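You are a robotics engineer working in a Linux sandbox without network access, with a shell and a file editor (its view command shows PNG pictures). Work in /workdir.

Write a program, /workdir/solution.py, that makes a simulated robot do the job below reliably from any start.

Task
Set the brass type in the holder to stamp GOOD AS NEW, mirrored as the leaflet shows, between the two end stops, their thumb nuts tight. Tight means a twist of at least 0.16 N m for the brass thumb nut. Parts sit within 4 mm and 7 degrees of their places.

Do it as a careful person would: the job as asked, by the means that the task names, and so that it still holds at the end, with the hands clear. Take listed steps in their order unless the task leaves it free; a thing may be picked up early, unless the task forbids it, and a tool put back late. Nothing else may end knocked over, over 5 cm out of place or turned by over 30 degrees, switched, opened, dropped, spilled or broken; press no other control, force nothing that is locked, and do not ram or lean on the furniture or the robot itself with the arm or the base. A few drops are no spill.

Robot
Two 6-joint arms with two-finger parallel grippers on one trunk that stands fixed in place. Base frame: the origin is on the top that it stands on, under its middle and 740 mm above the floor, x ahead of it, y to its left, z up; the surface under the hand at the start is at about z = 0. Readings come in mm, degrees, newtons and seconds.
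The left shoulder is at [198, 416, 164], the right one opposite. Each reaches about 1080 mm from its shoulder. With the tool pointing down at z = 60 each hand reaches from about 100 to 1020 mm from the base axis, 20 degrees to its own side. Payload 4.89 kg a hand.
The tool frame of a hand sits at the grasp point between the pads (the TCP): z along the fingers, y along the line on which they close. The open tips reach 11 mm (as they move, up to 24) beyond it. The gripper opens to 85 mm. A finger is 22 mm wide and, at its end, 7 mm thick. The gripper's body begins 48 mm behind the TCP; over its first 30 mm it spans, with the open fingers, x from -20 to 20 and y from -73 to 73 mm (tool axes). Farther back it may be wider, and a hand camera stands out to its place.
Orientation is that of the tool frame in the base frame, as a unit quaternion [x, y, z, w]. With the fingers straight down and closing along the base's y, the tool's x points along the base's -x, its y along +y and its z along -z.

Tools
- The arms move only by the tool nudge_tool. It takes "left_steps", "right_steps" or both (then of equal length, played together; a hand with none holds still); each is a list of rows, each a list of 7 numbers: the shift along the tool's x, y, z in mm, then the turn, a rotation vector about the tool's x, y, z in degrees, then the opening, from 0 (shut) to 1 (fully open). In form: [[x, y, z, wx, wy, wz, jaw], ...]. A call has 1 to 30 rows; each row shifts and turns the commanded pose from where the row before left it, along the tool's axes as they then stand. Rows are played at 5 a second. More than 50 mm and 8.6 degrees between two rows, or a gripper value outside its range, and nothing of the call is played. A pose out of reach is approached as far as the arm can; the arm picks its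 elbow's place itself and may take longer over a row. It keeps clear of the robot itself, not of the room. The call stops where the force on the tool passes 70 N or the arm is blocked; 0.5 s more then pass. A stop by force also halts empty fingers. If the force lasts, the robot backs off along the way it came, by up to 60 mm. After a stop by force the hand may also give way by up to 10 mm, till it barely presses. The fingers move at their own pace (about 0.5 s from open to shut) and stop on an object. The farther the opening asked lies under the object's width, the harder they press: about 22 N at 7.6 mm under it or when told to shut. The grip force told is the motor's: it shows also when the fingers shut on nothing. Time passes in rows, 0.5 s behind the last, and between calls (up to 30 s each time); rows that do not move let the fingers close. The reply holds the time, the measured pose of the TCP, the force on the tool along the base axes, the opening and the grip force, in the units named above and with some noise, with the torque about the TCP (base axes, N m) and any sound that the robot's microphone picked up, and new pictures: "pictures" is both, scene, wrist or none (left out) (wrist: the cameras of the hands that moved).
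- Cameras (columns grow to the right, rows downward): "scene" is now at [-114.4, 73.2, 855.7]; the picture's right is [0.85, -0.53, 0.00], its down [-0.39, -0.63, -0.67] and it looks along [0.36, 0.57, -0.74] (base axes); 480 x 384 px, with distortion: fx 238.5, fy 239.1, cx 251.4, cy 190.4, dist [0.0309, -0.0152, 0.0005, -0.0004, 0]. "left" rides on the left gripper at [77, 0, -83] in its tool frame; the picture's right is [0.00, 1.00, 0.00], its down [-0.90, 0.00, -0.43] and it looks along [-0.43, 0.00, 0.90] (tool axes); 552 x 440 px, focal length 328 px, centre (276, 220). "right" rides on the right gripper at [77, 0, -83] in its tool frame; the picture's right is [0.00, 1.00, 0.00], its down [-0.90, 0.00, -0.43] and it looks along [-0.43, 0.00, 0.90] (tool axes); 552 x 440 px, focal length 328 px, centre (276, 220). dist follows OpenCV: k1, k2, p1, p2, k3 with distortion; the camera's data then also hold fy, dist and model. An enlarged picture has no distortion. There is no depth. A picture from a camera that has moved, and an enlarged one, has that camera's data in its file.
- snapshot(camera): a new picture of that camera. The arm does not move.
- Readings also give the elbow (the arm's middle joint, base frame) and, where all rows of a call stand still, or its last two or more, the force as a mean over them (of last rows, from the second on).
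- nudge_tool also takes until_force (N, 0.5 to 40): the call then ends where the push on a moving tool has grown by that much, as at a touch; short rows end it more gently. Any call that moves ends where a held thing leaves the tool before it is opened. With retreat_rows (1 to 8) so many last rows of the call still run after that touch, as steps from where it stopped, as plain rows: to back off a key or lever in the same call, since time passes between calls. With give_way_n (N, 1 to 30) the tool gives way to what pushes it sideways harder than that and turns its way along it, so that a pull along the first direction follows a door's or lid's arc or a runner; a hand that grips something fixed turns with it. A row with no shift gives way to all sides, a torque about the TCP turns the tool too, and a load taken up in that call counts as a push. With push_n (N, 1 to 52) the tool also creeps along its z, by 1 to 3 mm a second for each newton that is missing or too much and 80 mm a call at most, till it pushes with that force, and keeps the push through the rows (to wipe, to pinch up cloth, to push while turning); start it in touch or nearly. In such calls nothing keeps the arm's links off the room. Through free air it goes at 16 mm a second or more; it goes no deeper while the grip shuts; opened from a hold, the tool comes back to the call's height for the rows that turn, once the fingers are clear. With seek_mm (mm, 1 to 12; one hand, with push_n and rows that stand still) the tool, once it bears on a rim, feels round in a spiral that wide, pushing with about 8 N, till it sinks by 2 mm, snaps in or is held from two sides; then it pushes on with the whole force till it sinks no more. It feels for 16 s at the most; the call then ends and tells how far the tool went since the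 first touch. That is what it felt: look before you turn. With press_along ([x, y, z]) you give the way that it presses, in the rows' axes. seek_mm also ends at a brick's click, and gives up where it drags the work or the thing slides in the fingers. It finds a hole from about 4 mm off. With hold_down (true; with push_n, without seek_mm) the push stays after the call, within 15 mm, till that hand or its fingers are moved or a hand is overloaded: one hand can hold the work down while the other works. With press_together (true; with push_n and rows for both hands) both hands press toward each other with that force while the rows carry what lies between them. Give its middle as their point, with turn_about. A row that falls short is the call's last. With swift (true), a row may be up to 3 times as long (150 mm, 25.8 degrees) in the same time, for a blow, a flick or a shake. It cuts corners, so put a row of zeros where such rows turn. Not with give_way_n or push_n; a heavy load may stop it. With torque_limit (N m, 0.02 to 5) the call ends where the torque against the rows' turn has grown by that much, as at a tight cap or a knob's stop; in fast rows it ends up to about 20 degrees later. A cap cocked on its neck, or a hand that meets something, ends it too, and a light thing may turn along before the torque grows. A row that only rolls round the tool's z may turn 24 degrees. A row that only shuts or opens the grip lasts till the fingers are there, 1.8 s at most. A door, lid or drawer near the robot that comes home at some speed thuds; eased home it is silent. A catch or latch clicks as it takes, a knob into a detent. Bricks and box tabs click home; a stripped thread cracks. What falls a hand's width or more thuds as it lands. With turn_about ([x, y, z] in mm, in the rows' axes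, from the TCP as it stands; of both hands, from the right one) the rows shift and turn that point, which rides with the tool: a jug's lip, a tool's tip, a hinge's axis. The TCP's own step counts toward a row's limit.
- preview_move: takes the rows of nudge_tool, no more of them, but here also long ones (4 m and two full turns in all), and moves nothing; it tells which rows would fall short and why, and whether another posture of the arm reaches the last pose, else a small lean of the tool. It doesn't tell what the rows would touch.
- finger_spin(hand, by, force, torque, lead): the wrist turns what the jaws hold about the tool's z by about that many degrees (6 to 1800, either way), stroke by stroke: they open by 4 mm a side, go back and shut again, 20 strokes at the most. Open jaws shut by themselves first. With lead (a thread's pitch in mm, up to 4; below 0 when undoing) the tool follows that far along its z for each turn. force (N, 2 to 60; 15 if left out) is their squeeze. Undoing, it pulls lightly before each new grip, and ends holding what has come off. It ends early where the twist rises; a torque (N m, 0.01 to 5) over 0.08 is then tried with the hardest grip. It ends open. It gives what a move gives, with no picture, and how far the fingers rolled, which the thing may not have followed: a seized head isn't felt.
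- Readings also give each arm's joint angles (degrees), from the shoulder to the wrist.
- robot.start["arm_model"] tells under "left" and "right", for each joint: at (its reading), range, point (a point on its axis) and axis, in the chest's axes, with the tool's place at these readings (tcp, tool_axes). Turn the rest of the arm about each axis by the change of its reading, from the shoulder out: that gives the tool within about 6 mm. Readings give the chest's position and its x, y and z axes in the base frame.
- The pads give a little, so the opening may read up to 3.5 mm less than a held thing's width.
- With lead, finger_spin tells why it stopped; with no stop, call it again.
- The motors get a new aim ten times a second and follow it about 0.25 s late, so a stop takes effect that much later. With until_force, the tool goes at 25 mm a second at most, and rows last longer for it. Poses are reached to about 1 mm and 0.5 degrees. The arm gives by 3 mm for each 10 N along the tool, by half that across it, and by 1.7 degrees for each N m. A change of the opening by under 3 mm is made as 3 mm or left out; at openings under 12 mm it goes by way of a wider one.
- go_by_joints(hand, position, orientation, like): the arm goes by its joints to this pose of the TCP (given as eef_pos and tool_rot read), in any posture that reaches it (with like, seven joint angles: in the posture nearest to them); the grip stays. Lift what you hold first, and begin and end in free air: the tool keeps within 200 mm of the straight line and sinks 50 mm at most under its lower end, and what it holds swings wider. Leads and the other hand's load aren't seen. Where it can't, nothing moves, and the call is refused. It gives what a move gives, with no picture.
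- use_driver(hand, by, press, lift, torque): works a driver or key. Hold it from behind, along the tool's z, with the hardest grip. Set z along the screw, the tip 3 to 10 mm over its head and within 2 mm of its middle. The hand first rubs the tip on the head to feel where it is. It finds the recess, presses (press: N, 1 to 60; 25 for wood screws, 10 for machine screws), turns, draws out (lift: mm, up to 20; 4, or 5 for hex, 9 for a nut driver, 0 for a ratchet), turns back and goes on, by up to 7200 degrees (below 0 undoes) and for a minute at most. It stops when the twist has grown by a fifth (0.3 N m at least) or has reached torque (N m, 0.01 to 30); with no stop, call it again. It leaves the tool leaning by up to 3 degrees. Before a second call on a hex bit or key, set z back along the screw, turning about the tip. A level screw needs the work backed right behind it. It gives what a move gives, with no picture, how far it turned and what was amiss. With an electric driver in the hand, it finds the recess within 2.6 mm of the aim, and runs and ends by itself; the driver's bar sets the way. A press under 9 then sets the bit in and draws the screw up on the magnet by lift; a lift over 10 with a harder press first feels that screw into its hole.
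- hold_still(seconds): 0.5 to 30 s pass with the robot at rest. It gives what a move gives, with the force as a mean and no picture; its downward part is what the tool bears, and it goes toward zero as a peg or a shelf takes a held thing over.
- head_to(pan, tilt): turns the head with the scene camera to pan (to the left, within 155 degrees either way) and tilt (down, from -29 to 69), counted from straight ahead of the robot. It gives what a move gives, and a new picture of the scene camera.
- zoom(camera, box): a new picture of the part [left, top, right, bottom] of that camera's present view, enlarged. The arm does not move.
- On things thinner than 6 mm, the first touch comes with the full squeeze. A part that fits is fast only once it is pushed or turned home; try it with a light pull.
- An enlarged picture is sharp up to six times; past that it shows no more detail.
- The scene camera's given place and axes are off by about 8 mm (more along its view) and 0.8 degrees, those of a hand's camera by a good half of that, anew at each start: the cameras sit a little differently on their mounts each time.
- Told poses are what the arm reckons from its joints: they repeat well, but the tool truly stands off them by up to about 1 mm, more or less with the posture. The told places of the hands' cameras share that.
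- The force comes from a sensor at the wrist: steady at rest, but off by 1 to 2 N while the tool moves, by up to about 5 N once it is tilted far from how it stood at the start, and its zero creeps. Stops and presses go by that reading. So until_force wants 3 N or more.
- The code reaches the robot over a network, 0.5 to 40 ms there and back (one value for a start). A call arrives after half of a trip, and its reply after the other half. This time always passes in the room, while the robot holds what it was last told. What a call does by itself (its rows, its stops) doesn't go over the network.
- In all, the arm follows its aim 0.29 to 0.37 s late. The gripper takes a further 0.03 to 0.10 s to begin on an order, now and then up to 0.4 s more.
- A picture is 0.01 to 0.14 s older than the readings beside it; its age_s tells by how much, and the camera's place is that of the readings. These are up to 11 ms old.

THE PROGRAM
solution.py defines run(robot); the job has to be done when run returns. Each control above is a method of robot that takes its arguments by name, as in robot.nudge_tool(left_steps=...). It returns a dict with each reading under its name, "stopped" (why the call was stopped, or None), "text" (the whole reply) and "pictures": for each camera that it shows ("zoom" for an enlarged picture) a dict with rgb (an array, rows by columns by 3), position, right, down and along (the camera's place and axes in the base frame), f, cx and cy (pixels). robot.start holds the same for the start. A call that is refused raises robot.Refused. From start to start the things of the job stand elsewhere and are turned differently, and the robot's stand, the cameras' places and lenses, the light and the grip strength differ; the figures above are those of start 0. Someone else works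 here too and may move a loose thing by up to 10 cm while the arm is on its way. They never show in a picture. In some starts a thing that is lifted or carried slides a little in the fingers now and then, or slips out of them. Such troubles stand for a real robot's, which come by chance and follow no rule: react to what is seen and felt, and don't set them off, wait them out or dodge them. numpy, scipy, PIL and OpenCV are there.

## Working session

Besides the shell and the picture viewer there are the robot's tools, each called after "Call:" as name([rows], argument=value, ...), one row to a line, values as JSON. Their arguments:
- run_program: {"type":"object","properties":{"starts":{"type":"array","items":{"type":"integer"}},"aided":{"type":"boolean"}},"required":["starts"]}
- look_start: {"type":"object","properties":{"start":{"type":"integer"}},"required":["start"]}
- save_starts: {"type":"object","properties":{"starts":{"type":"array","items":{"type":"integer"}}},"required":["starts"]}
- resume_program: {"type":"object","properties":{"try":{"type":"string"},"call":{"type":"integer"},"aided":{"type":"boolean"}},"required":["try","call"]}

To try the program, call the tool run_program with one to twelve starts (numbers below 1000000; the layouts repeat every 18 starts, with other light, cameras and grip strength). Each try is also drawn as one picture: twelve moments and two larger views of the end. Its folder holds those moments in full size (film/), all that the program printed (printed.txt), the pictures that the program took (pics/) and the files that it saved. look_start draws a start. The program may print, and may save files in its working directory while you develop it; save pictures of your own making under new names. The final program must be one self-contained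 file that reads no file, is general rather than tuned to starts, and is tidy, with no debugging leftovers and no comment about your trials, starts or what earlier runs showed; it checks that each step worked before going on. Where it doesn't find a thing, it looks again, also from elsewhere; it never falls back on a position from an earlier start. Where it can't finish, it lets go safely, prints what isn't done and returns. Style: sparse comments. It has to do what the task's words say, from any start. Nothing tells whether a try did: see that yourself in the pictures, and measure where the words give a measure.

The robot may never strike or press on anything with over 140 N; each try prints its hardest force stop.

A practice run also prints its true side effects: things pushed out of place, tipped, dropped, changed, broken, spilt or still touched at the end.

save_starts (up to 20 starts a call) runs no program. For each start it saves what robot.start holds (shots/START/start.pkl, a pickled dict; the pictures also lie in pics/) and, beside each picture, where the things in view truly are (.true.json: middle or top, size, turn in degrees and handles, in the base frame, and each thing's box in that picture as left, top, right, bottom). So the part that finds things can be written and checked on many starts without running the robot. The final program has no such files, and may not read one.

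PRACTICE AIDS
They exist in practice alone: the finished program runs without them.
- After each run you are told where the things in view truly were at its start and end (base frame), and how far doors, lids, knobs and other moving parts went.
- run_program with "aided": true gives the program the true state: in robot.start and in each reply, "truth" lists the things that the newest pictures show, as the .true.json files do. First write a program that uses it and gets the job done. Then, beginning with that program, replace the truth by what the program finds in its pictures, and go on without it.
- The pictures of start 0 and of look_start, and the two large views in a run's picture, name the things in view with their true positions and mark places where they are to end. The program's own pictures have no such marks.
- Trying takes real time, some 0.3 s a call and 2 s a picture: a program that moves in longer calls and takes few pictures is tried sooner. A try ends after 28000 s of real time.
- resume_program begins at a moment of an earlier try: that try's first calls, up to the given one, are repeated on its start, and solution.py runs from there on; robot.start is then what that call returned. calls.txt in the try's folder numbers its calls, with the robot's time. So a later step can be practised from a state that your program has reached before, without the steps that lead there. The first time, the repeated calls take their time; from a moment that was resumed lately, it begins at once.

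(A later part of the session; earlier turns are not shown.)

```bash
cd /workdir/dev; cat src/f_search.py src/g_plan.py src/h_bench.py
```

```text
# ---------------------------------------------------------------- parts that have fallen

CUBE_TURNS = Rotation.create_group("O").as_matrix()


def covered(view, hulls):
    mask = np.zeros((HEIGHT, WIDTH), np.uint8)
    for corners in hulls:
        if (view.camera().inv()(corners)[:, 2] > 10).all():
            cv2.fillConvexPoly(mask, outline(view.project(corners)), 1)
    return mask > 0


def evidence(view, kind, holder, others):
    """For each pixel from -1 to 1: whether it has the colour of such a part."""
    if kind == "stop":
        value = np.where(view.yellow < 0.3, np.clip((4.3 - view.light) / 0.3, -1, 1), -1)
    else:
        wood = view.yellow[(view.yellow > 0.3) & (view.yellow < 0.56) & (view.light > 4.3)]
        level = np.median(wood) + 0.08 if len(wood) > 0.12 * WIDTH * HEIGHT else 0.36
        value = np.clip((view.yellow - level) / 0.07, -1, 1)
        if kind in LETTERS:
            plate = covered(view, [Box(holder * Pose([0, y, 4]), [76, 52, 8]).corners() for y in range(-127, 130, 51)])
            value = np.where(view.light < 3.8, np.maximum(value, np.where(plate, 0.1, 0.7)), value)
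    known = covered(view, [part.pose(part.hull()) for part in others]) | (view.gripper > 0)
    value = np.where(known, 0, value).astype(np.float32)
    value[[0, -1]] = value[:, [0, -1]] = -0.3
    return cv2.GaussianBlur(value, (0, 0), 3)


def rough_poses(views, kind, point, holder, others):
    """Poses near the point in which the part best covers the pixels of its colour in all the views."""
    rng = np.random.default_rng(0)
    points, normals = facets(kind)
    images = [evidence(view, kind, holder, others) for view in views]
    p, R = point + rng.normal(0, 12, (3000, 3)), Rotation.random(3000, rng).as_matrix()
    for spread in (6, 5, 4, 3, 2.5, 2, 1.5, 1.2, 1, 0.7, 0.5):
        there, outward = p[:, None] + points @ R.transpose(0, 2, 1), normals @ R.transpose(0, 2, 1)
        score = -30 * np.maximum(-there[..., 2].min(1), 0) - 10 * np.maximum(np.linalg.norm(p - point, axis=1) - 20, 0)
        for view, image in zip(views, images):
            way = view.camera().p - p
            area = np.maximum(np.einsum("nkj,nj->nk", outward, way / np.linalg.norm(way, axis=1, keepdims=True)), 0)
            u, v = np.moveaxis(np.clip(view.project(there).round(), 0, [WIDTH - 1, HEIGHT - 1]).astype(int), -1, 0)
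            score += (area * image[v, u]).sum(1)
        best = np.argsort(-score)[:200]
        kept = p[best], R[best]
        p = np.vstack([kept[0], np.repeat(kept[0], 6, 0) + rng.normal(0, spread, (1200, 3))])
        R = np.vstack([kept[1], Rotation.from_rotvec(rng.normal(0, spread / 14, (1200, 3))).as_matrix() @ np.repeat(kept[1], 6, 0)])
    poses = []
    for pose in map(Pose, *kept):
        if len(poses) < 3 and all(abs(q.R.T @ pose.R).max(0).min() < 0.96 for q in poses):
            poses.append(pose)
    return poses


def fitted_freely(part, views, boxes):
    about = Pose(part.pose.p)
    local = about.inv() * part.pose
    sights = [(view, part.edges(view, boxes), lambda x: (about * small_move(x) * local, None)) for view in views]
    x, _ = fit_edges(sights, np.zeros(6), [3, 3, 3, 12, 12, 12], (3, 2, 1.5, 1))
    part = part.moved(about * small_move(x) * local)
    scores = [part.fitted(view, (1, 1, 0.5, 0, 0, 0), (1, 0.7), boxes=boxes).score for view in views]
    part.score = 0.7 * np.mean(scores) + 0.3 * min(scores)
    return part


def locate(views, kind, point, holder, others):
    """The part of that kind near the point, in any attitude, from views round it."""
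    boxes = holder_boxes(holder) + [part.box for part in others]
    body = Pose(-UP * RELIEF / 2 * (kind in LETTERS))
    size = SIZES[kind] - UP * RELIEF * (kind in LETTERS)
    turns = [R for R in CUBE_TURNS if abs(abs(R) @ size - size).max() < 4.1][:1 if kind == "nut" else None]
    poses = [pose * body * Pose(R=R) * body.inv() for pose in rough_poses(views, kind, point, holder, others) for R in turns]
    poses += [p.pose for view in views[:2] for p in find_parts(view, holder) if p.kind == kind and norm(p.pose.p - point) < 35]
    part = max((fitted_freely(Part(kind, pose), views, boxes) for pose in poses), key=lambda part: part.score)
    return part.reversed() if kind == "nut" and part.pose.R[2, 2] < 0 else part


# ---------------------------------------------------------------- planning

LINE = ["G", "O", "O", "D", "space", "A", "S", "space", "N", "E", "W"]
TIP_HEIGHTS = {"stop": 5.8, "nut": 2.6}
RIM_Z, MOST_TILT = 12.0, 55.0
LEAFLET_X, LEAFLET_LEAN = 165, 0.7


def leaflet_steps():
    """Each part with its place in the holder, in the leaflet's order."""
    def end(s):
        return [Part("stop", Pose([0, s * (STUD_Y + HOLE_Y), FLOOR_Z + 5.5], rz(90 + 90 * s))),
                Part("nut", Pose([0, s * STUD_Y, FLOOR_Z + 16.5]))]

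    line, y = [], 0.4 - LINE_END
    for kind in LINE:
        _, width, height = SIZES[kind]
        line.append(Part(kind, Pose([0, y + width / 2, FLOOR_Z + height / 2])))
        y += width + 0.15
    return end(-1) + line + end(1)


def tool_at(tips, R, width):
    return Pose(tips - R[:, 2] * tip_reach(width), R)


def room(tool, opening, points):
    """The least distance between the gripper and the points."""
    points = tool.inv()(points)
    points = points[np.linalg.norm(points + [0, 0, 80], axis=1) < 150]
    return min(float(box.distance(points).min(initial=50)) for box in gripper_boxes(opening))


def lowest(tool, opening):
    return min(tool(box.corners())[:, 2].min() for box in finger_boxes(opening))


def clears_leaflet(holder, tool, width):
    """The leaflet leans back from a line behind the holder."""
    inverse = holder.inv()
    corners = inverse(tool(np.vstack([box.corners() for box in gripper_boxes(width + 10)])))
    return (corners @ [1, 0, -LEAFLET_LEAN]).max() < max(LEAFLET_X, inverse(tool([0, 0, 24]))[0] + 24)


def above(pose):
    return pose.at_height(max(pose.p[2] + 20, CARRY_Z))


class Grip:
    """One way to take a part: the tool's pose, the part's width between the pads, and the opening to come with."""

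    def __init__(self, part, pick, width, opening):
        self.part, self.pick, self.width, self.opening = part, pick, width, opening

    @property
    def held(self):
        return self.part.moved(self.pick.inv() * self.part.pose)


class Plan:
    """A grip, the hand for it, and where it puts the part: in its place (final) or on the bench."""

    def __init__(self, hand, grip, drop, final):
        (self.arm, self.flipped), self.grip, self.drop, self.final = hand, grip, drop, final


def standing_tilts(held):
    """Tilts of the tool from which the held part settles on a face, each after the quarter turns it then lacks."""
    options = []
    for up in np.vstack([held.pose.R.T, -held.pose.R.T]):
        tilt = float(np.degrees(np.arctan2(up[0], -up[2])))
        topples = 40 if held.kind == "nut" and abs(up @ held.pose.R[:, 2]) > 0.5 else 12
        if abs(up[1]) < 0.5 and -32 < tilt < MOST_TILT + topples:
            options.append((held.moved(Pose(R=tool_axes(0, tilt) @ held.pose.R)).turns_to_go, min(tilt, MOST_TILT)))
    return sorted(options, key=lambda option: (option[0], abs(option[1]))) or [(3, 0.0)]


def looking_down_on(spot, yaw):
    return Pose(spot * [1, 1, 0] + rz(yaw) @ [-30, 0, CARRY_Z + 5], tool_axes(yaw))


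class Planner:
    def __init__(self, bench):
        self.bench = bench
        self.barred = []

    def hands(self):
        """The arms and postures, the present one first."""
        right, left = self.bench.arms
        hands = [(right, False), (left, False), (left, True)]
        return sorted(hands, key=lambda hand: hand != (self.bench.arm, self.bench.arm.flipped))

    def bar(self, arm, pose):
        self.barred.append(((arm, arm.flipped), pose))

    def reaches(self, hand, pose):
        if any(h == hand and norm(p.p - pose.p) < 12 and np.trace(p.R.T @ pose.R) > 2.95 for h, p in self.barred):
            return False
        arm, flipped = hand
        nearest = 190 if flipped else np.interp(pose.p[2], [25, 50, 100], [245, 221, 190])
        if not nearest < norm(pose([0, 0, -200])[:2] - arm.base) < 980:
            return False
        q = arm.joints(pose, flipped)
        if q is None or arm.joints(above(pose), flipped) is None:
            return False
        wrist = self.bench.holder.inv()([*arm.forward(q)[2][3:5], pose([0, 0, -242])])
        return wrist[:, 2].min() > 150 and (wrist @ [1, 0, -LEAFLET_LEAN]).max() < LEAFLET_X - 85

    def grip(self, part, pick, width, points):
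        """The grip, if the fingers get round the part."""
        if clears_leaflet(self.bench.holder, pick, width) and room(pick, width, points) > 0.5:
            for side in (6, 4.5, 3):
                if all(room(pick.shifted(UP * z), width + 2 * side, points) > side / 2 for z in (0, 10)):
                    return Grip(part, pick, width, width + 2 * side)
        return None

    def cost(self, plan):
        pick, now = plan.grip.pick, plan.arm.pose
        yaw = yaw_tilt(pick.R)[0]
        there = norm(now.p[:2] - pick.p[:2]) < 25 and abs(wrap(yaw_tilt(now.R)[0] - yaw)) < 16
        wrist = max(abs(plan.arm.joints(p, plan.flipped)[5]) for p in (pick, plan.drop))
        return -200 * there - 15 * (plan.grip.opening - plan.grip.width) + wrist / 2 + abs(wrap(yaw - 180)) / 3

    def direct(self, part, place, hand):
        """Plans that take the part straight to its place."""
        width, points = part.size[0], self.bench.obstacles(part)
        tips = vec(0, 0, TIP_HEIGHTS.get(part.kind, RIM_Z) - part.size[2] / 2)
        if part.kind in LINE:
            tips[1] = 12.5 - part.size[1] / 2
        plans = []
        for pose, yaw in itertools.product(part.twins(), (270,) if part.kind == "nut" else (270, 90)):
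            if pose.R[2, 2] < LEVEL:
                continue
            pose = Pose([*pose.p[:2], part.ground + part.size[2] / 2], rz(pose.yaw))
            tool = tool_at(tips, tool_axes(yaw), width)
            grip = self.reaches(hand, pose * tool) and self.grip(part.moved(pose), pose * tool, width, points)
            goals = [self.bench.holder * place.pose * Pose(R=rz(a)) * tool
                     for a in ((0, 180, -90, 90) if part.kind == "nut" else (0,))]
            drop = grip and next((goal for goal in goals if self.reaches(hand, goal)), None)
            if drop:
                plans.append(Plan(hand, grip, drop, True))
        return sorted(plans, key=self.cost)

    def ways_to_grip(self, part):
        """Tool axes and widths for any attitude of the part, those that bring it nearest to upright first."""
        ways = []
        for pose in part.twins()[:6] if part.kind == "nut" else [part.pose]:
            for across, s, tilt in itertools.product(range(3), (1, -1), (0, -25, 20, 35)):
                closing = s * pose.R[:, across]
                if abs(closing[2]) < 0.62:
                    R = tool_axes(heading(closing) + 90) @ turn([-np.degrees(np.arcsin(closing[2])), 0, 0]) @ turn([0, tilt, 0])
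                    turns, end_tilt = standing_tilts(part.moved(Pose(R=R.T @ pose.R)))[0]
                    rank = 100 * turns + abs(tilt) + 60 * abs(closing[2]) + 30 * (part.size[across] > 30)
                    ways.append((rank, part.moved(pose), R, part.size[across], end_tilt, turns))
        return sorted(ways, key=lambda way: way[0])

    def grip_with(self, part, R, width, end_tilt, points, areas):
        """The fullest grip with these tool axes that keeps the fingers off the ground, here and where it is put down."""
        skin = part.box.skin(2)
        if part.kind == "nut":
            skin = skin[np.linalg.norm(part.pose.inv()(skin)[:, :2], axis=1) < part.size[0] / 2 + 0.4]
        face = (skin - part.pose.p) @ R
        face = face[face[:, 1] > width / 2 - (1.5 if part.kind == "nut" else 0.6)]
        cell = 200 / len(face) if part.kind == "nut" else 4
        centred = tool_at(part.pose.p, R, width)
        end = Pose(R=tool_axes(0, end_tilt) @ R.T) * Pose(-part.pose.p)
        low = lowest(centred, width + 12)
        spare = lowest(end * centred, width) - end(part.pose(part.hull()))[:, 2].min()
        options = []
        for x, z in grid(np.arange(-12, 12.1), np.arange(-6, 9.1)):
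            shift = R @ [x, 0, z]
            area = cell * ((abs(face[:, 0] - x) < 11) & (face[:, 2] < z)).sum()
            clear = low + shift[2] > part.ground + (5 if part.ground == BOARD_Z else 1.5) and spare + end.R[2] @ shift > 1.5
            if clear and areas[0] < area <= areas[1]:
                options.append((min(area, 200) + 60 * (low + shift[2] > RIM_Z + 0.5) - abs(x), centred.shifted(shift)))
        near = points[part.box.distance(points) < 25]
        picks = (pick for _, pick in sorted(options, key=lambda option: -option[0]) if room(pick, width + 6, near) > 1.5)
        return next(filter(None, (self.grip(part, pick, width, points) for pick in itertools.islice(picks, 12))), None)

    def grips(self, part, hand, most_turns):
        """Grips with much of the pads on the part come first."""
        points, ways = self.bench.obstacles(part), self.ways_to_grip(part)
        for turns, areas in itertools.product(range(most_turns + 1), ((90, np.inf), (55, 90))):
            for _, twin, R, width, end_tilt, _ in (way for way in ways if way[-1] == turns):
                if self.reaches(hand, tool_at(part.pose.p, R, width)):
                    grip = self.grip_with(twin, R, width, end_tilt, points, areas)
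                    if grip and self.reaches(hand, grip.pick):
                        yield grip

    def detours(self, part, place, hand):
        """Plans that stand the part on a free spot of the bench, turned over if it needs that."""
        for grip in itertools.islice(self.grips(part, hand, max(part.turns_to_go - 1, 0) + part.fallen), 5):
            drop = self.useful_drop(hand, grip.held, place)
            if drop:
                yield Plan(hand, grip, drop, False)

    def drops(self, hand, held, tilt):
        """Poses of the tool that stand the held part on a free spot, each with the part as it then stands."""
        for spot in self.bench.free_spots():
            points = self.bench.obstacles(held.moved(Pose(spot)))
            for yaw in (270, 90, 180, 225, 135, 315, 45, 0):
                tool = Pose(R=tool_axes(yaw, tilt))
                part = held.moved(tool * held.pose)
                shift = spot + UP * part.height / 2 - part.pose.p
                tool = tool.shifted(shift)
                if (self.reaches(hand, tool) and self.reaches(hand, looking_down_on(spot, yaw))
                        and clears_leaflet(self.bench.holder, tool, 25) and room(tool, 40, points) > 8):
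                    yield tool, part.moved(part.pose.shifted(shift)).settled()

    def useful_drop(self, hand, held, place):
        """The first of the drops from which the part can go on towards its place, or None."""
        for tool, part in itertools.islice(self.drops(hand, held, standing_tilts(held)[0][1]), 48):
            if any(self.direct(part, place, h) if part.upright else next(self.grips(part, h, part.turns_to_go - 1), None)
                   for h in self.hands()):
                return tool
        return None

    def plain_drop(self, hand, held):
        tilt = min((tilt for _, tilt in standing_tilts(held)), key=abs)
        return next((tool for tool, _ in self.drops(hand, held, tilt)), None)

    def plan(self, parts, place):
        """The best plan for one of the parts, and that part."""
        for way, hand, part in itertools.product((self.direct, self.detours), self.hands(), parts):
            for plan in way(part, place, hand):
                return plan, part
        raise Failed(f"no hand gets at the {place.kind} at {parts[0].pose.p.round()}")


# ---------------------------------------------------------------- what is known of the bench


STATIONS = [(-30, 0), (-30, -250), (110, -250), (110, 0), (110, 250), (-30, 250)]
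FAR_STATIONS = [(40, 420), (40, 125), (40, -125), (40, -420), (-130, -150), (-130, 150)]
SPOTS = np.array(sorted(grid(np.r_[-130:-79:25, -60:61:30, 80:156:25], np.r_[-400:401:25], [0]),
                        key=lambda spot: norm(spot - [40, 0, 0])))
DISC = np.vstack([Edges().circle([0, 0, 0], r, r).points for r in (6, 12, 18, 24, 30)])


def overhead(x, y, z=400):
    return looking_at(vec(x, y, 0), 180, z, tilt=20, slant=20)


class Bench:
    def __init__(self, robot):
        self.arms = [Arm(robot, side) for side in ("right", "left")]
        self.holder = None
        self.parts, self.placed, self.rejected = [], [], []
        self.empty = np.zeros(len(SPOTS), bool)

    def use(self, arm, flipped=False):
        """Puts the other arm out of the way and makes this one ready."""
        for other in self.arms:
            if other is not arm and not other.parked:
                other.park()
        self.arm = arm
        fresh = arm.parked
        arm.unpark()
        if fresh and self.holder:
            x, y, _ = self.holder.p
            arm.travel(overhead(max(x, 320), min(y, 250) if arm.side == "right" else max(y, 200)), HIGH_Z)
            if not arm.calibrated:
                calibrate(arm)
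        arm.set_wrist(flipped)

    def arms_in_turn(self):
        return sorted(self.arms, key=lambda arm: arm is not self.arm)

    def look_from(self, pose, arms=None):
        """Takes whichever arm can reach the pose there. Says whether one could."""
        for arm in arms or self.arms_in_turn():
            if arm.joints(pose) is not None:
                self.use(arm)
                path = arm.find_path(pose, level=pose.p[2])
                if path:
                    arm.jaw = 1.0
                    arm.follow(path)
                    return True
        return False

    def find_holder(self):
        for x, y in itertools.product((290, 380), (150, 550, 350, -150, 800)):
            if self.look_from(overhead(x, y, 450)):
                if not self.arm.calibrated:
                    calibrate(self.arm)
                    self.look_from(overhead(x, y, 450))
                self.holder = spot_holder(self.arm.snap())
                if self.holder and self.measure_holder():
                    return
        raise Failed("the holder was not found")

    def measure_holder(self):
        self.holder = self.holder.at_height(0)
        if not self.look_from(overhead(*self.holder([30, 0, 0])[:2], 330)):
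            return False
        self.holder = spot_holder(self.arm.snap()) or self.holder
        sights = []
        for s in (-1, 1):
            view = self.arm.zoom_on(self.holder([0, s * 100, 20]), 130)
            edges = in_sight(view, holder_edges(), self.holder, holder_boxes(self.holder))
            sights.append((view, edges, lambda x: (adjusted(self.holder, x), None)))
        x, share = fit_edges(sights, np.zeros(4), [4, 4, 3, 1], (2, 1.5, 1, 0.7))
        self.holder = adjusted(self.holder, x).at_height(0)
        return share > 0.45

    def set_parts(self):
        return [place.moved(self.holder * place.pose) for place in self.placed]

    def on_holder(self, point, margin=0):
        x, y, _ = self.holder.inv()(point)
        return bool(abs(x) < 36 + margin and abs(y) < HOLDER_END + margin)

    def notice(self, view, expected=()):
        """Takes the loose parts in the picture into the list, and strikes those that have gone."""
        self.chart(view)
        settled = self.set_parts() + [p for p in self.parts if p.fallen]
        expected = [*expected, *(p for p in self.parts if not p.fallen and p.clear)]
        found = [p for p in find_parts(view, self.holder, expected) if abs(self.holder.inv()(p.pose.p)[0]) < 320
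                 and view.inside(p.pose.p, margin=12) and all(apart(p, q) > 11 for q in settled)]
        eye = view.camera().p
        for old in [p for p in self.parts if not p.fallen]:
            new = min(found, key=lambda p: apart(p, old), default=None)
            if new and apart(new, old) < 12:
                same = new.kind == old.kind and apart(new, old) < 5
                if same:
                    new.eyes = old.eyes
                if new.score < old.score - 0.15:
                    found.remove(new)
                    if same:
                        old.seen_from(eye)
                else:
                    self.parts.remove(old)
            elif view.shows(old.box.corners(6)).all():
                old.score -= 0.35
                if old.score < 0.3:
                    self.parts.remove(old)
        for new in found:
            new.seen_from(eye)
        self.parts += found
        return found

    def add(self, part):
        """Takes in a part of which there is no doubt."""
        part.eyes, part.score = [UP, -UP], 1.0
        part.fallen = not part.upright or part.ground > 0
        self.parts = [p for p in self.parts if apart(p, part) > 12] + [part]
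        return part

    def candidates(self, kind):
        """The parts of that kind, the likeliest first."""
        sure = [p for p in self.parts if p.kind == kind and (p.fallen or self.plausible(p))]
        return sorted(sure, key=lambda p: -min(p.score, 0.75) - 0.3 * min(len(p.eyes), 2) - p.fallen)

    def plausible(self, part):
        """The leaflet, the holder and other work on the bench have shapes that can pass for parts in one view."""
        x, y, z = self.holder.inv()(part.pose.p)
        if part.score < 0.7 and any(p.kind == part.kind and apart(p, part) < 15 for p in self.rejected):
            return False
        if self.on_holder(part.pose.p):
            return part.sure and part.kind != "stop" and abs(x) > 22 and z < FLOOR_Z
        return part.sure or (x < 150 and abs(y) < 400)

    def look_over(self, station):
        views = []
        if self.look_from(overhead(*self.holder([*station, 0])[:2])):
            views = [self.arm.zoom(uv, 1.75) for uv in itertools.product((158, 394), (126, 270))]
        for view in views:
            self.notice(view)
        return views

    def survey(self, wanted, stations):
        for station in stations:
            if all(sum(p.sure for p in self.candidates(kind)) >= wanted.count(kind) for kind in wanted):
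                return
            self.look_over(station)

    def look_round(self, kind, point):
        """The part of that kind near the point, seen from all sides, or None."""
        views, poses = [], [Pose(point * [1, 1, 0] + rz(yaw) @ [40, 0, max(point[2], 25) + 85], tool_axes(yaw))
                            for yaw in (270, 180, 90, 0, 225, 135, 315, 45)]
        for arm, enough in zip(self.arms_in_turn(), (4, 3)):
            for pose in [pose for pose in poses if clears_leaflet(self.holder, pose, 75)]:
                if len(views) < enough and self.look_from(pose, [arm]):
                    views.append(arm.zoom_on(point, 110))
                    poses.remove(pose)
        if len(views) < 2:
            return None
        others = [p for p in self.parts if 18 < norm(p.pose.p - point) < 90 and len(p.eyes) > 1] + self.set_parts()
        part = locate(views, kind, point, self.holder, others)
        if part.score < dict(space=0.55, nut=0.55, stop=0.3).get(kind, 0.38):
            return None
        rivals = (locate(views, other, point, self.holder, others) for other in {"space", "nut"} - {kind} if kind != "stop")
        return None if any(rival.score > max(0.6, part.score) for rival in rivals) else part

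    def search(self, kind, near):
        """Finds a part that has fallen or gone missing, first round the place where it last was."""
        known, tried = [p for p in self.parts if len(p.eyes) > 1] + self.set_parts(), []
        x, y, _ = self.holder.inv()(near)
        for stations in ([(np.clip(x, -80, 110), y + side) for side in (-50, 50)], STATIONS, FAR_STATIONS):
            spots = [view.on_plane(uv.mean(0), 35 if self.on_holder(view.on_plane(uv.mean(0), 35)) else 14)
                     for station in stations for view in self.look_over(station)
                     for uv, kinds in patches(view) if (kind == "stop") == ("stop" in kinds)]
            new = [p for p in self.parts if p.kind == kind and (p.score > 0.55 or p.face_up)
                   and all(apart(p, q) > 10 for q in known)]
            plain = [p for p in new if p.upright and p.sure and not self.on_holder(p.pose.p, 12)]
            if plain:
                return self.add(max(plain, key=lambda p: p.score))
            spots = [s for s in spots if sum(norm(s - t) < 12 for t in spots) > 1 and self.holder.inv()(s)[0] < 220]
            spots.sort(key=lambda s: norm(s - near) + 250 * any(p.box.distance(s) < 7 for p in known))
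            guess = [vec(*near[:2], 35)] * self.on_holder(near, 20)
            spots = [p.pose.p for p in new] + spots[:1] + guess + spots[1:]
            for _ in range(4):
                spot = next((s for s in spots if all(norm(s - t) > 22 for t in tried)), None)
                if spot is not None:
                    tried.append(spot)
                    part = self.look_round(kind, spot)
                    if part and all(norm(part.pose.p - p.pose.p) > 8 for p in self.set_parts()):
                        return self.add(part)
        return None

    def obstacles(self, part):
        """Points on everything round that part which the gripper has to keep off."""
        others = [p for p in self.parts if p is not part and 11 < apart(p, part) < 280] + self.set_parts()
        points = [p.box.skin(3) for p in others] + [self.holder(holder_skin())]
        for base in [arm.base for arm in self.arms] + [vec(0, 0)]:
            points += [Edges().circle([*base, z], 84, 40).points for z in range(0, 241, 15)]
        return np.vstack(points)

    def lane(self, start, goal):
        """Points that lead beside the holder, so that nothing is carried along above it."""
        a, b = self.holder.inv()([start, goal])
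        x = 62 * np.sign(b[0] if abs(b[0]) > 40 else a[0] + 0.01)
        via = [[x, np.clip(a[1], -175, 175), 0]] * bool(abs(a[1]) > 160 and a[0] / x < 1) + [[x, b[1], 0]] * bool(abs(b[0]) <= 40)
        return self.holder(via) if via else ()

    def chart(self, view):
        """Notes at which spots the picture shows nothing but the bench."""
        discs = self.holder(SPOTS[:, None] + DISC)
        shown = view.shows(discs).all(1)
        light, yellow = (sample(view.blurred(c, 2), view.project(discs[shown])) for c in ("light", "yellow"))
        self.empty[shown] = (light.min(1) > 4.45) & (abs(yellow).max(1) < 0.17)

    def bare(self, spot):
        return self.empty[np.linalg.norm(self.holder(SPOTS) - spot, axis=1).argmin()]

    def free_spots(self):
        for spot in self.holder(SPOTS[self.empty]):
            crowded = any(norm(p.pose.p[:2] - spot[:2]) < 38 + p.size.max() / 2 for p in self.parts)
            if not crowded and not self.on_holder(spot, 42):
                yield spot
```

```bash
cd /workdir/dev; cat dbg.py; cat x5.py; awk '$1>1800 && $1<1900' ../runs/023_start54/log.txt | cut -c1-220 | head -60
```

```text
import pickle, time, traceback, sys
VIEWS=[]; LOG=open('log.txt','w'); NOW={'t':0,'step':''}
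def log(*a):
    print('%4.0f'%NOW['t'],*[np.round(x,1) if isinstance(x,(np.ndarray,float)) else x for x in a],file=LOG,flush=True)
def desc(p): return '%s(%.1f,%.1f,%.1f|%.0f h%.0f s%.2f)'%(p.kind,*p.pose.p,p.pose.yaw,p.height,p.score) if p else 'None'
def pdesc(p): return '(%.1f,%.1f,%.1f|%.0f,%.1f)'%(*p.p,*yaw_tilt(p.R))
_vi=View.__init__
def vi(self,picture,arm):
    _vi(self,picture,arm); f=sys._getframe(1); names=[]
    while f: names.append(f.f_code.co_name); f=f.f_back
    tag=next((n for n in names if n in('calibrate','measure_holder','find_holder','look_over','look_at','take','put_down','aim','check','look_round','inspect')),names[2])
    self.n=len(VIEWS)
    VIEWS.append(dict(jpg=cv2.imencode('.png',self.raw)[1],position=self.told.p,right=self.told.R[:,0],down=self.told.R[:,1],along=self.told.R[:,2],f=self.f,cx=self.centre[0]+.5,cy=self.centre[1]+.5,side=arm.side,w=self.opening,tag=tag,mount=arm.mount_error.copy(),white=arm.white.copy(),step=NOW['step'],t=NOW['t'],truth=NOW.get('truth')))
View.__init__=vi
_read=Arm.read
def read(self,reply):
    NOW['t']=reply['t']
    if reply.get('stopped') and 'as much as was asked' not in reply['stopped']: log('STOP',reply['stopped'][:200])
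    for k in reply:
        if 'sound' in k and reply[k]: log('SOUND',reply[k])
    return _read(self,reply)
Arm.read=read
def hook(owner,name,after):
    f=owner[name] if isinstance(owner,dict) else getattr(owner,name)
    def g(*a,**k):
        try: r=f(*a,**k)
        except Failed as e:
            if not getattr(e,'told',0): log('FAILED',name,e); e.told=1
            raise
        after(r,*a,**k); return r
    if isinstance(owner,dict): owner[name]=g
    else: setattr(owner,name,g)
def pd(p): return (p.kind,p.pose.p.copy(),p.pose.R.copy(),p.score)
def tagview(v,**k): VIEWS[v.n].update(k)
hook(globals(),'fit_mount',lambda r,v:log('mount',v[0].arm.side,np.round(r[0],2).tolist(),round(r[1],2)))
hook(globals(),'find_parts',lambda r,v,h,*a:tagview(v,found=[pd(p) for p in r],holder=(h.p,h.R),expected=[pd(p) for p in a[0]] if a else []))
hook(Bench,'measure_holder',lambda r,s:log('holder',r,s.holder.p,s.holder.yaw))
hook(Bench,'survey',lambda r,s,w,st: log('survey',*[desc(p)+'%d'%len(p.eyes) for p in s.parts]))
hook(Arm,'park',lambda r,s:log('parked',s.side))
hook(Planner,'bar',lambda r,s,a,p:log('bar',a.side,pdesc(p)))
hook(Planner,'plan',lambda r,s,*a:log('plan',r[0].arm.side,'F'*r[0].flipped,pdesc(r[0].grip.pick),r[0].grip.opening,'->',pdesc(r[0].drop),'' if r[0].final else 'DETOUR'))
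hook(Job,'look_at',lambda r,s,p:log('look v%d'%(len(VIEWS)-1),desc(p),'->',desc(r)))
hook(Job,'take',lambda r,s,p:(log('took v%d'%(len(VIEWS)-1),s.grip_width,s.held.pose.p,'s%.2f'%NOW['fit'].score,NOW['x'][:3]),VIEWS[-1].update(found=[pd(NOW['fit'])])))
hook(Job,'lower',lambda r,s,t,h:log('lower',r,s.arm.pose.p-t.p,s.arm.force))
hook(Job,'release',lambda r,s:log('released',pdesc(s.arm.pose)))
hook(Job,'refit_holder',lambda r,s,v,h:(log('holder v%d'%v.n,s.holder.p,round(s.holder.yaw,2),'share %.2f'%NOW['share'],NOW['x']),tagview(v,holder=(s.holder.p,s.holder.R))))
hook(Job,'refit_held',lambda r,s,v:(log('held',s.held.pose.p,'s%.2f'%r.score,NOW['x']),tagview(v,found=[pd(r)])))
hook(Job,'seated',lambda r,s,p,v:((r or VIEWS[v.n]['tag']=='check') and log('check v%d'%v.n,r,desc(NOW['fit']),NOW['x']),tagview(v,found=VIEWS[v.n].get('found',[])+[pd(NOW['fit'])],holder=(s.holder.p,s.holder.R))))
hook(globals(),'locate',lambda r,vs,k,p,h,o:(log('locate v%d-%d'%(vs[0].n,vs[-1].n),p,desc(r),'tilt %.0f'%np.degrees(np.arccos(np.clip(r.pose.R[2,2],-1,1)))),[tagview(v,found=VIEWS[v.n].get('found') or [pd(r)],holder=(h.p,h.R),p=p,others=[pd(q) for q in o]) for v in vs]))
hook(Bench,'search',lambda r,s,k,n:log('search',k,n,'->',desc(r)))
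hook(Job,'seek',lambda r,s:log('seek',s.arm.pose.p))
hook(globals(),'fit_edges',lambda r,*a:NOW.update(share=r[1],x=r[0]))
hook(Part,'fitted',lambda r,*a,**k:NOW.update(fit=r))
hook(Arm,'move',lambda r,s,g,*a,**k:(g.p[2]<85 and 'M' in FLAGS) and log('   move',np.round(s.pose.p-g.p,1).tolist(),round(g.p[2],1),bool(r),s.force))
FLAGS=''
SLIP=0.0
_rows=Arm.rows
RNG=np.random.default_rng(5)
def rows(self,poses):
    r=_rows(self,poses); job=NOW.get('job')
    if SLIP and job and job.held and sys._getframe(1).f_code.co_name=='play':
        for i,(row,p) in enumerate(zip(r,poses)):
            if p.p[2]>80 and RNG.random()<SLIP*(norm(row[:3])+3)/100:
                for q in r[i:i+2]: q[6]=0.5
                del r[i+2:]; r+=[[0,0,0,0,0,0,0]]*5; log('FORCED DROP',p.p); break
    return r
Arm.rows=rows
_do=Job.do_step
def do(self,place):
    NOW['job']=self; NOW['step']='%d%s'%(self.steps.index(place),place.kind); log('== step',NOW['step']); return _do(self,place)
Job.do_step=do
_print=print
def print(*a,**k):
    if 'file' in k: return _print(*a,**k)
    log('PRINT',*a)
_run=run
def run(robot):
    t=time.time()
    try: _run(robot)
    except BaseException: _print(traceback.format_exc()[-100:]); log(traceback.format_exc())
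    finally: pickle.dump(VIEWS,open('views.pkl','wb')); log('end real',time.time()-t,len(VIEWS))

_do2=Job.do_step
def do2(self,place):
    if place is self.steps[1]:
        b=self.bench; nuts=b.candidates('nut')
        for n in nuts[1:]: b.parts.remove(n)
        b.add(nuts[0].reversed()); log('FORCED nut flip')
    return _do2(self,place)
Job.do_step=do2
1812 look v357 nut(335.8,681.0,11.9|-89 h23 s1.00) -> nut(335.8,681.0,12.0|-89 h23 s1.00)
1812 plan left  (335.8,679.0,33.2|-90,0.0) 35.3 -> (339.3,617.5,24.9|270,55.0) DETOUR
1818 took v358 23.2 [-1.7 -0.  22. ] s0.95 [ 0.  -0.4  0. ]
1829 released (339.7,617.8,25.5|-90,54.8)
1831 plan left  (339.7,600.8,26.8|-90,0.0) 35.3 -> (259.4,734.7,59.8|270,0.0) 
1834 look v360 nut(339.7,600.8,5.5|-270 h11 s1.00) -> nut(339.2,600.1,7.0|-0 h11 s0.96)
1834 plan left  (339.2,600.1,26.8|270,0.0) 35.3 -> (259.4,734.7,59.8|270,0.0) 
1840 took v361 23.2 [ 0.   0.  21.6] s0.98 [-0.1  0.4  0.5]
1843 held [ 0.6 -0.  20.5] s0.95 [ 0.6 -0.  -1.1  0.  -0.8  0. ]
1843 holder v362 [258.7 601.    0. ] -0.1 share 0.88 [ 0.1 -0.1  0.  -0. ]
1848 lower 4.1 [ 0.  -0.1  4.1] [ 0.6  0.8 -0.5]
1858 STOP stopped in row 3 (left hand): it sank and bears again, or is held from two sides; the commanded pose is now the measured one
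1858 seek [258.7 732.7  62.2]
1858 PRINT the nut does not take the thread this way up
1859 STOP stopped in row 3 (left hand): the force on the tool passed its limit at 70 N (the readings are from after the stop); the commanded pose is now the measured one
1860 STOP stopped in row 3 (left hand): the held thing left the tool; the commanded pose is now the measured one
1860 PRINT the nut slipped out of the fingers
```

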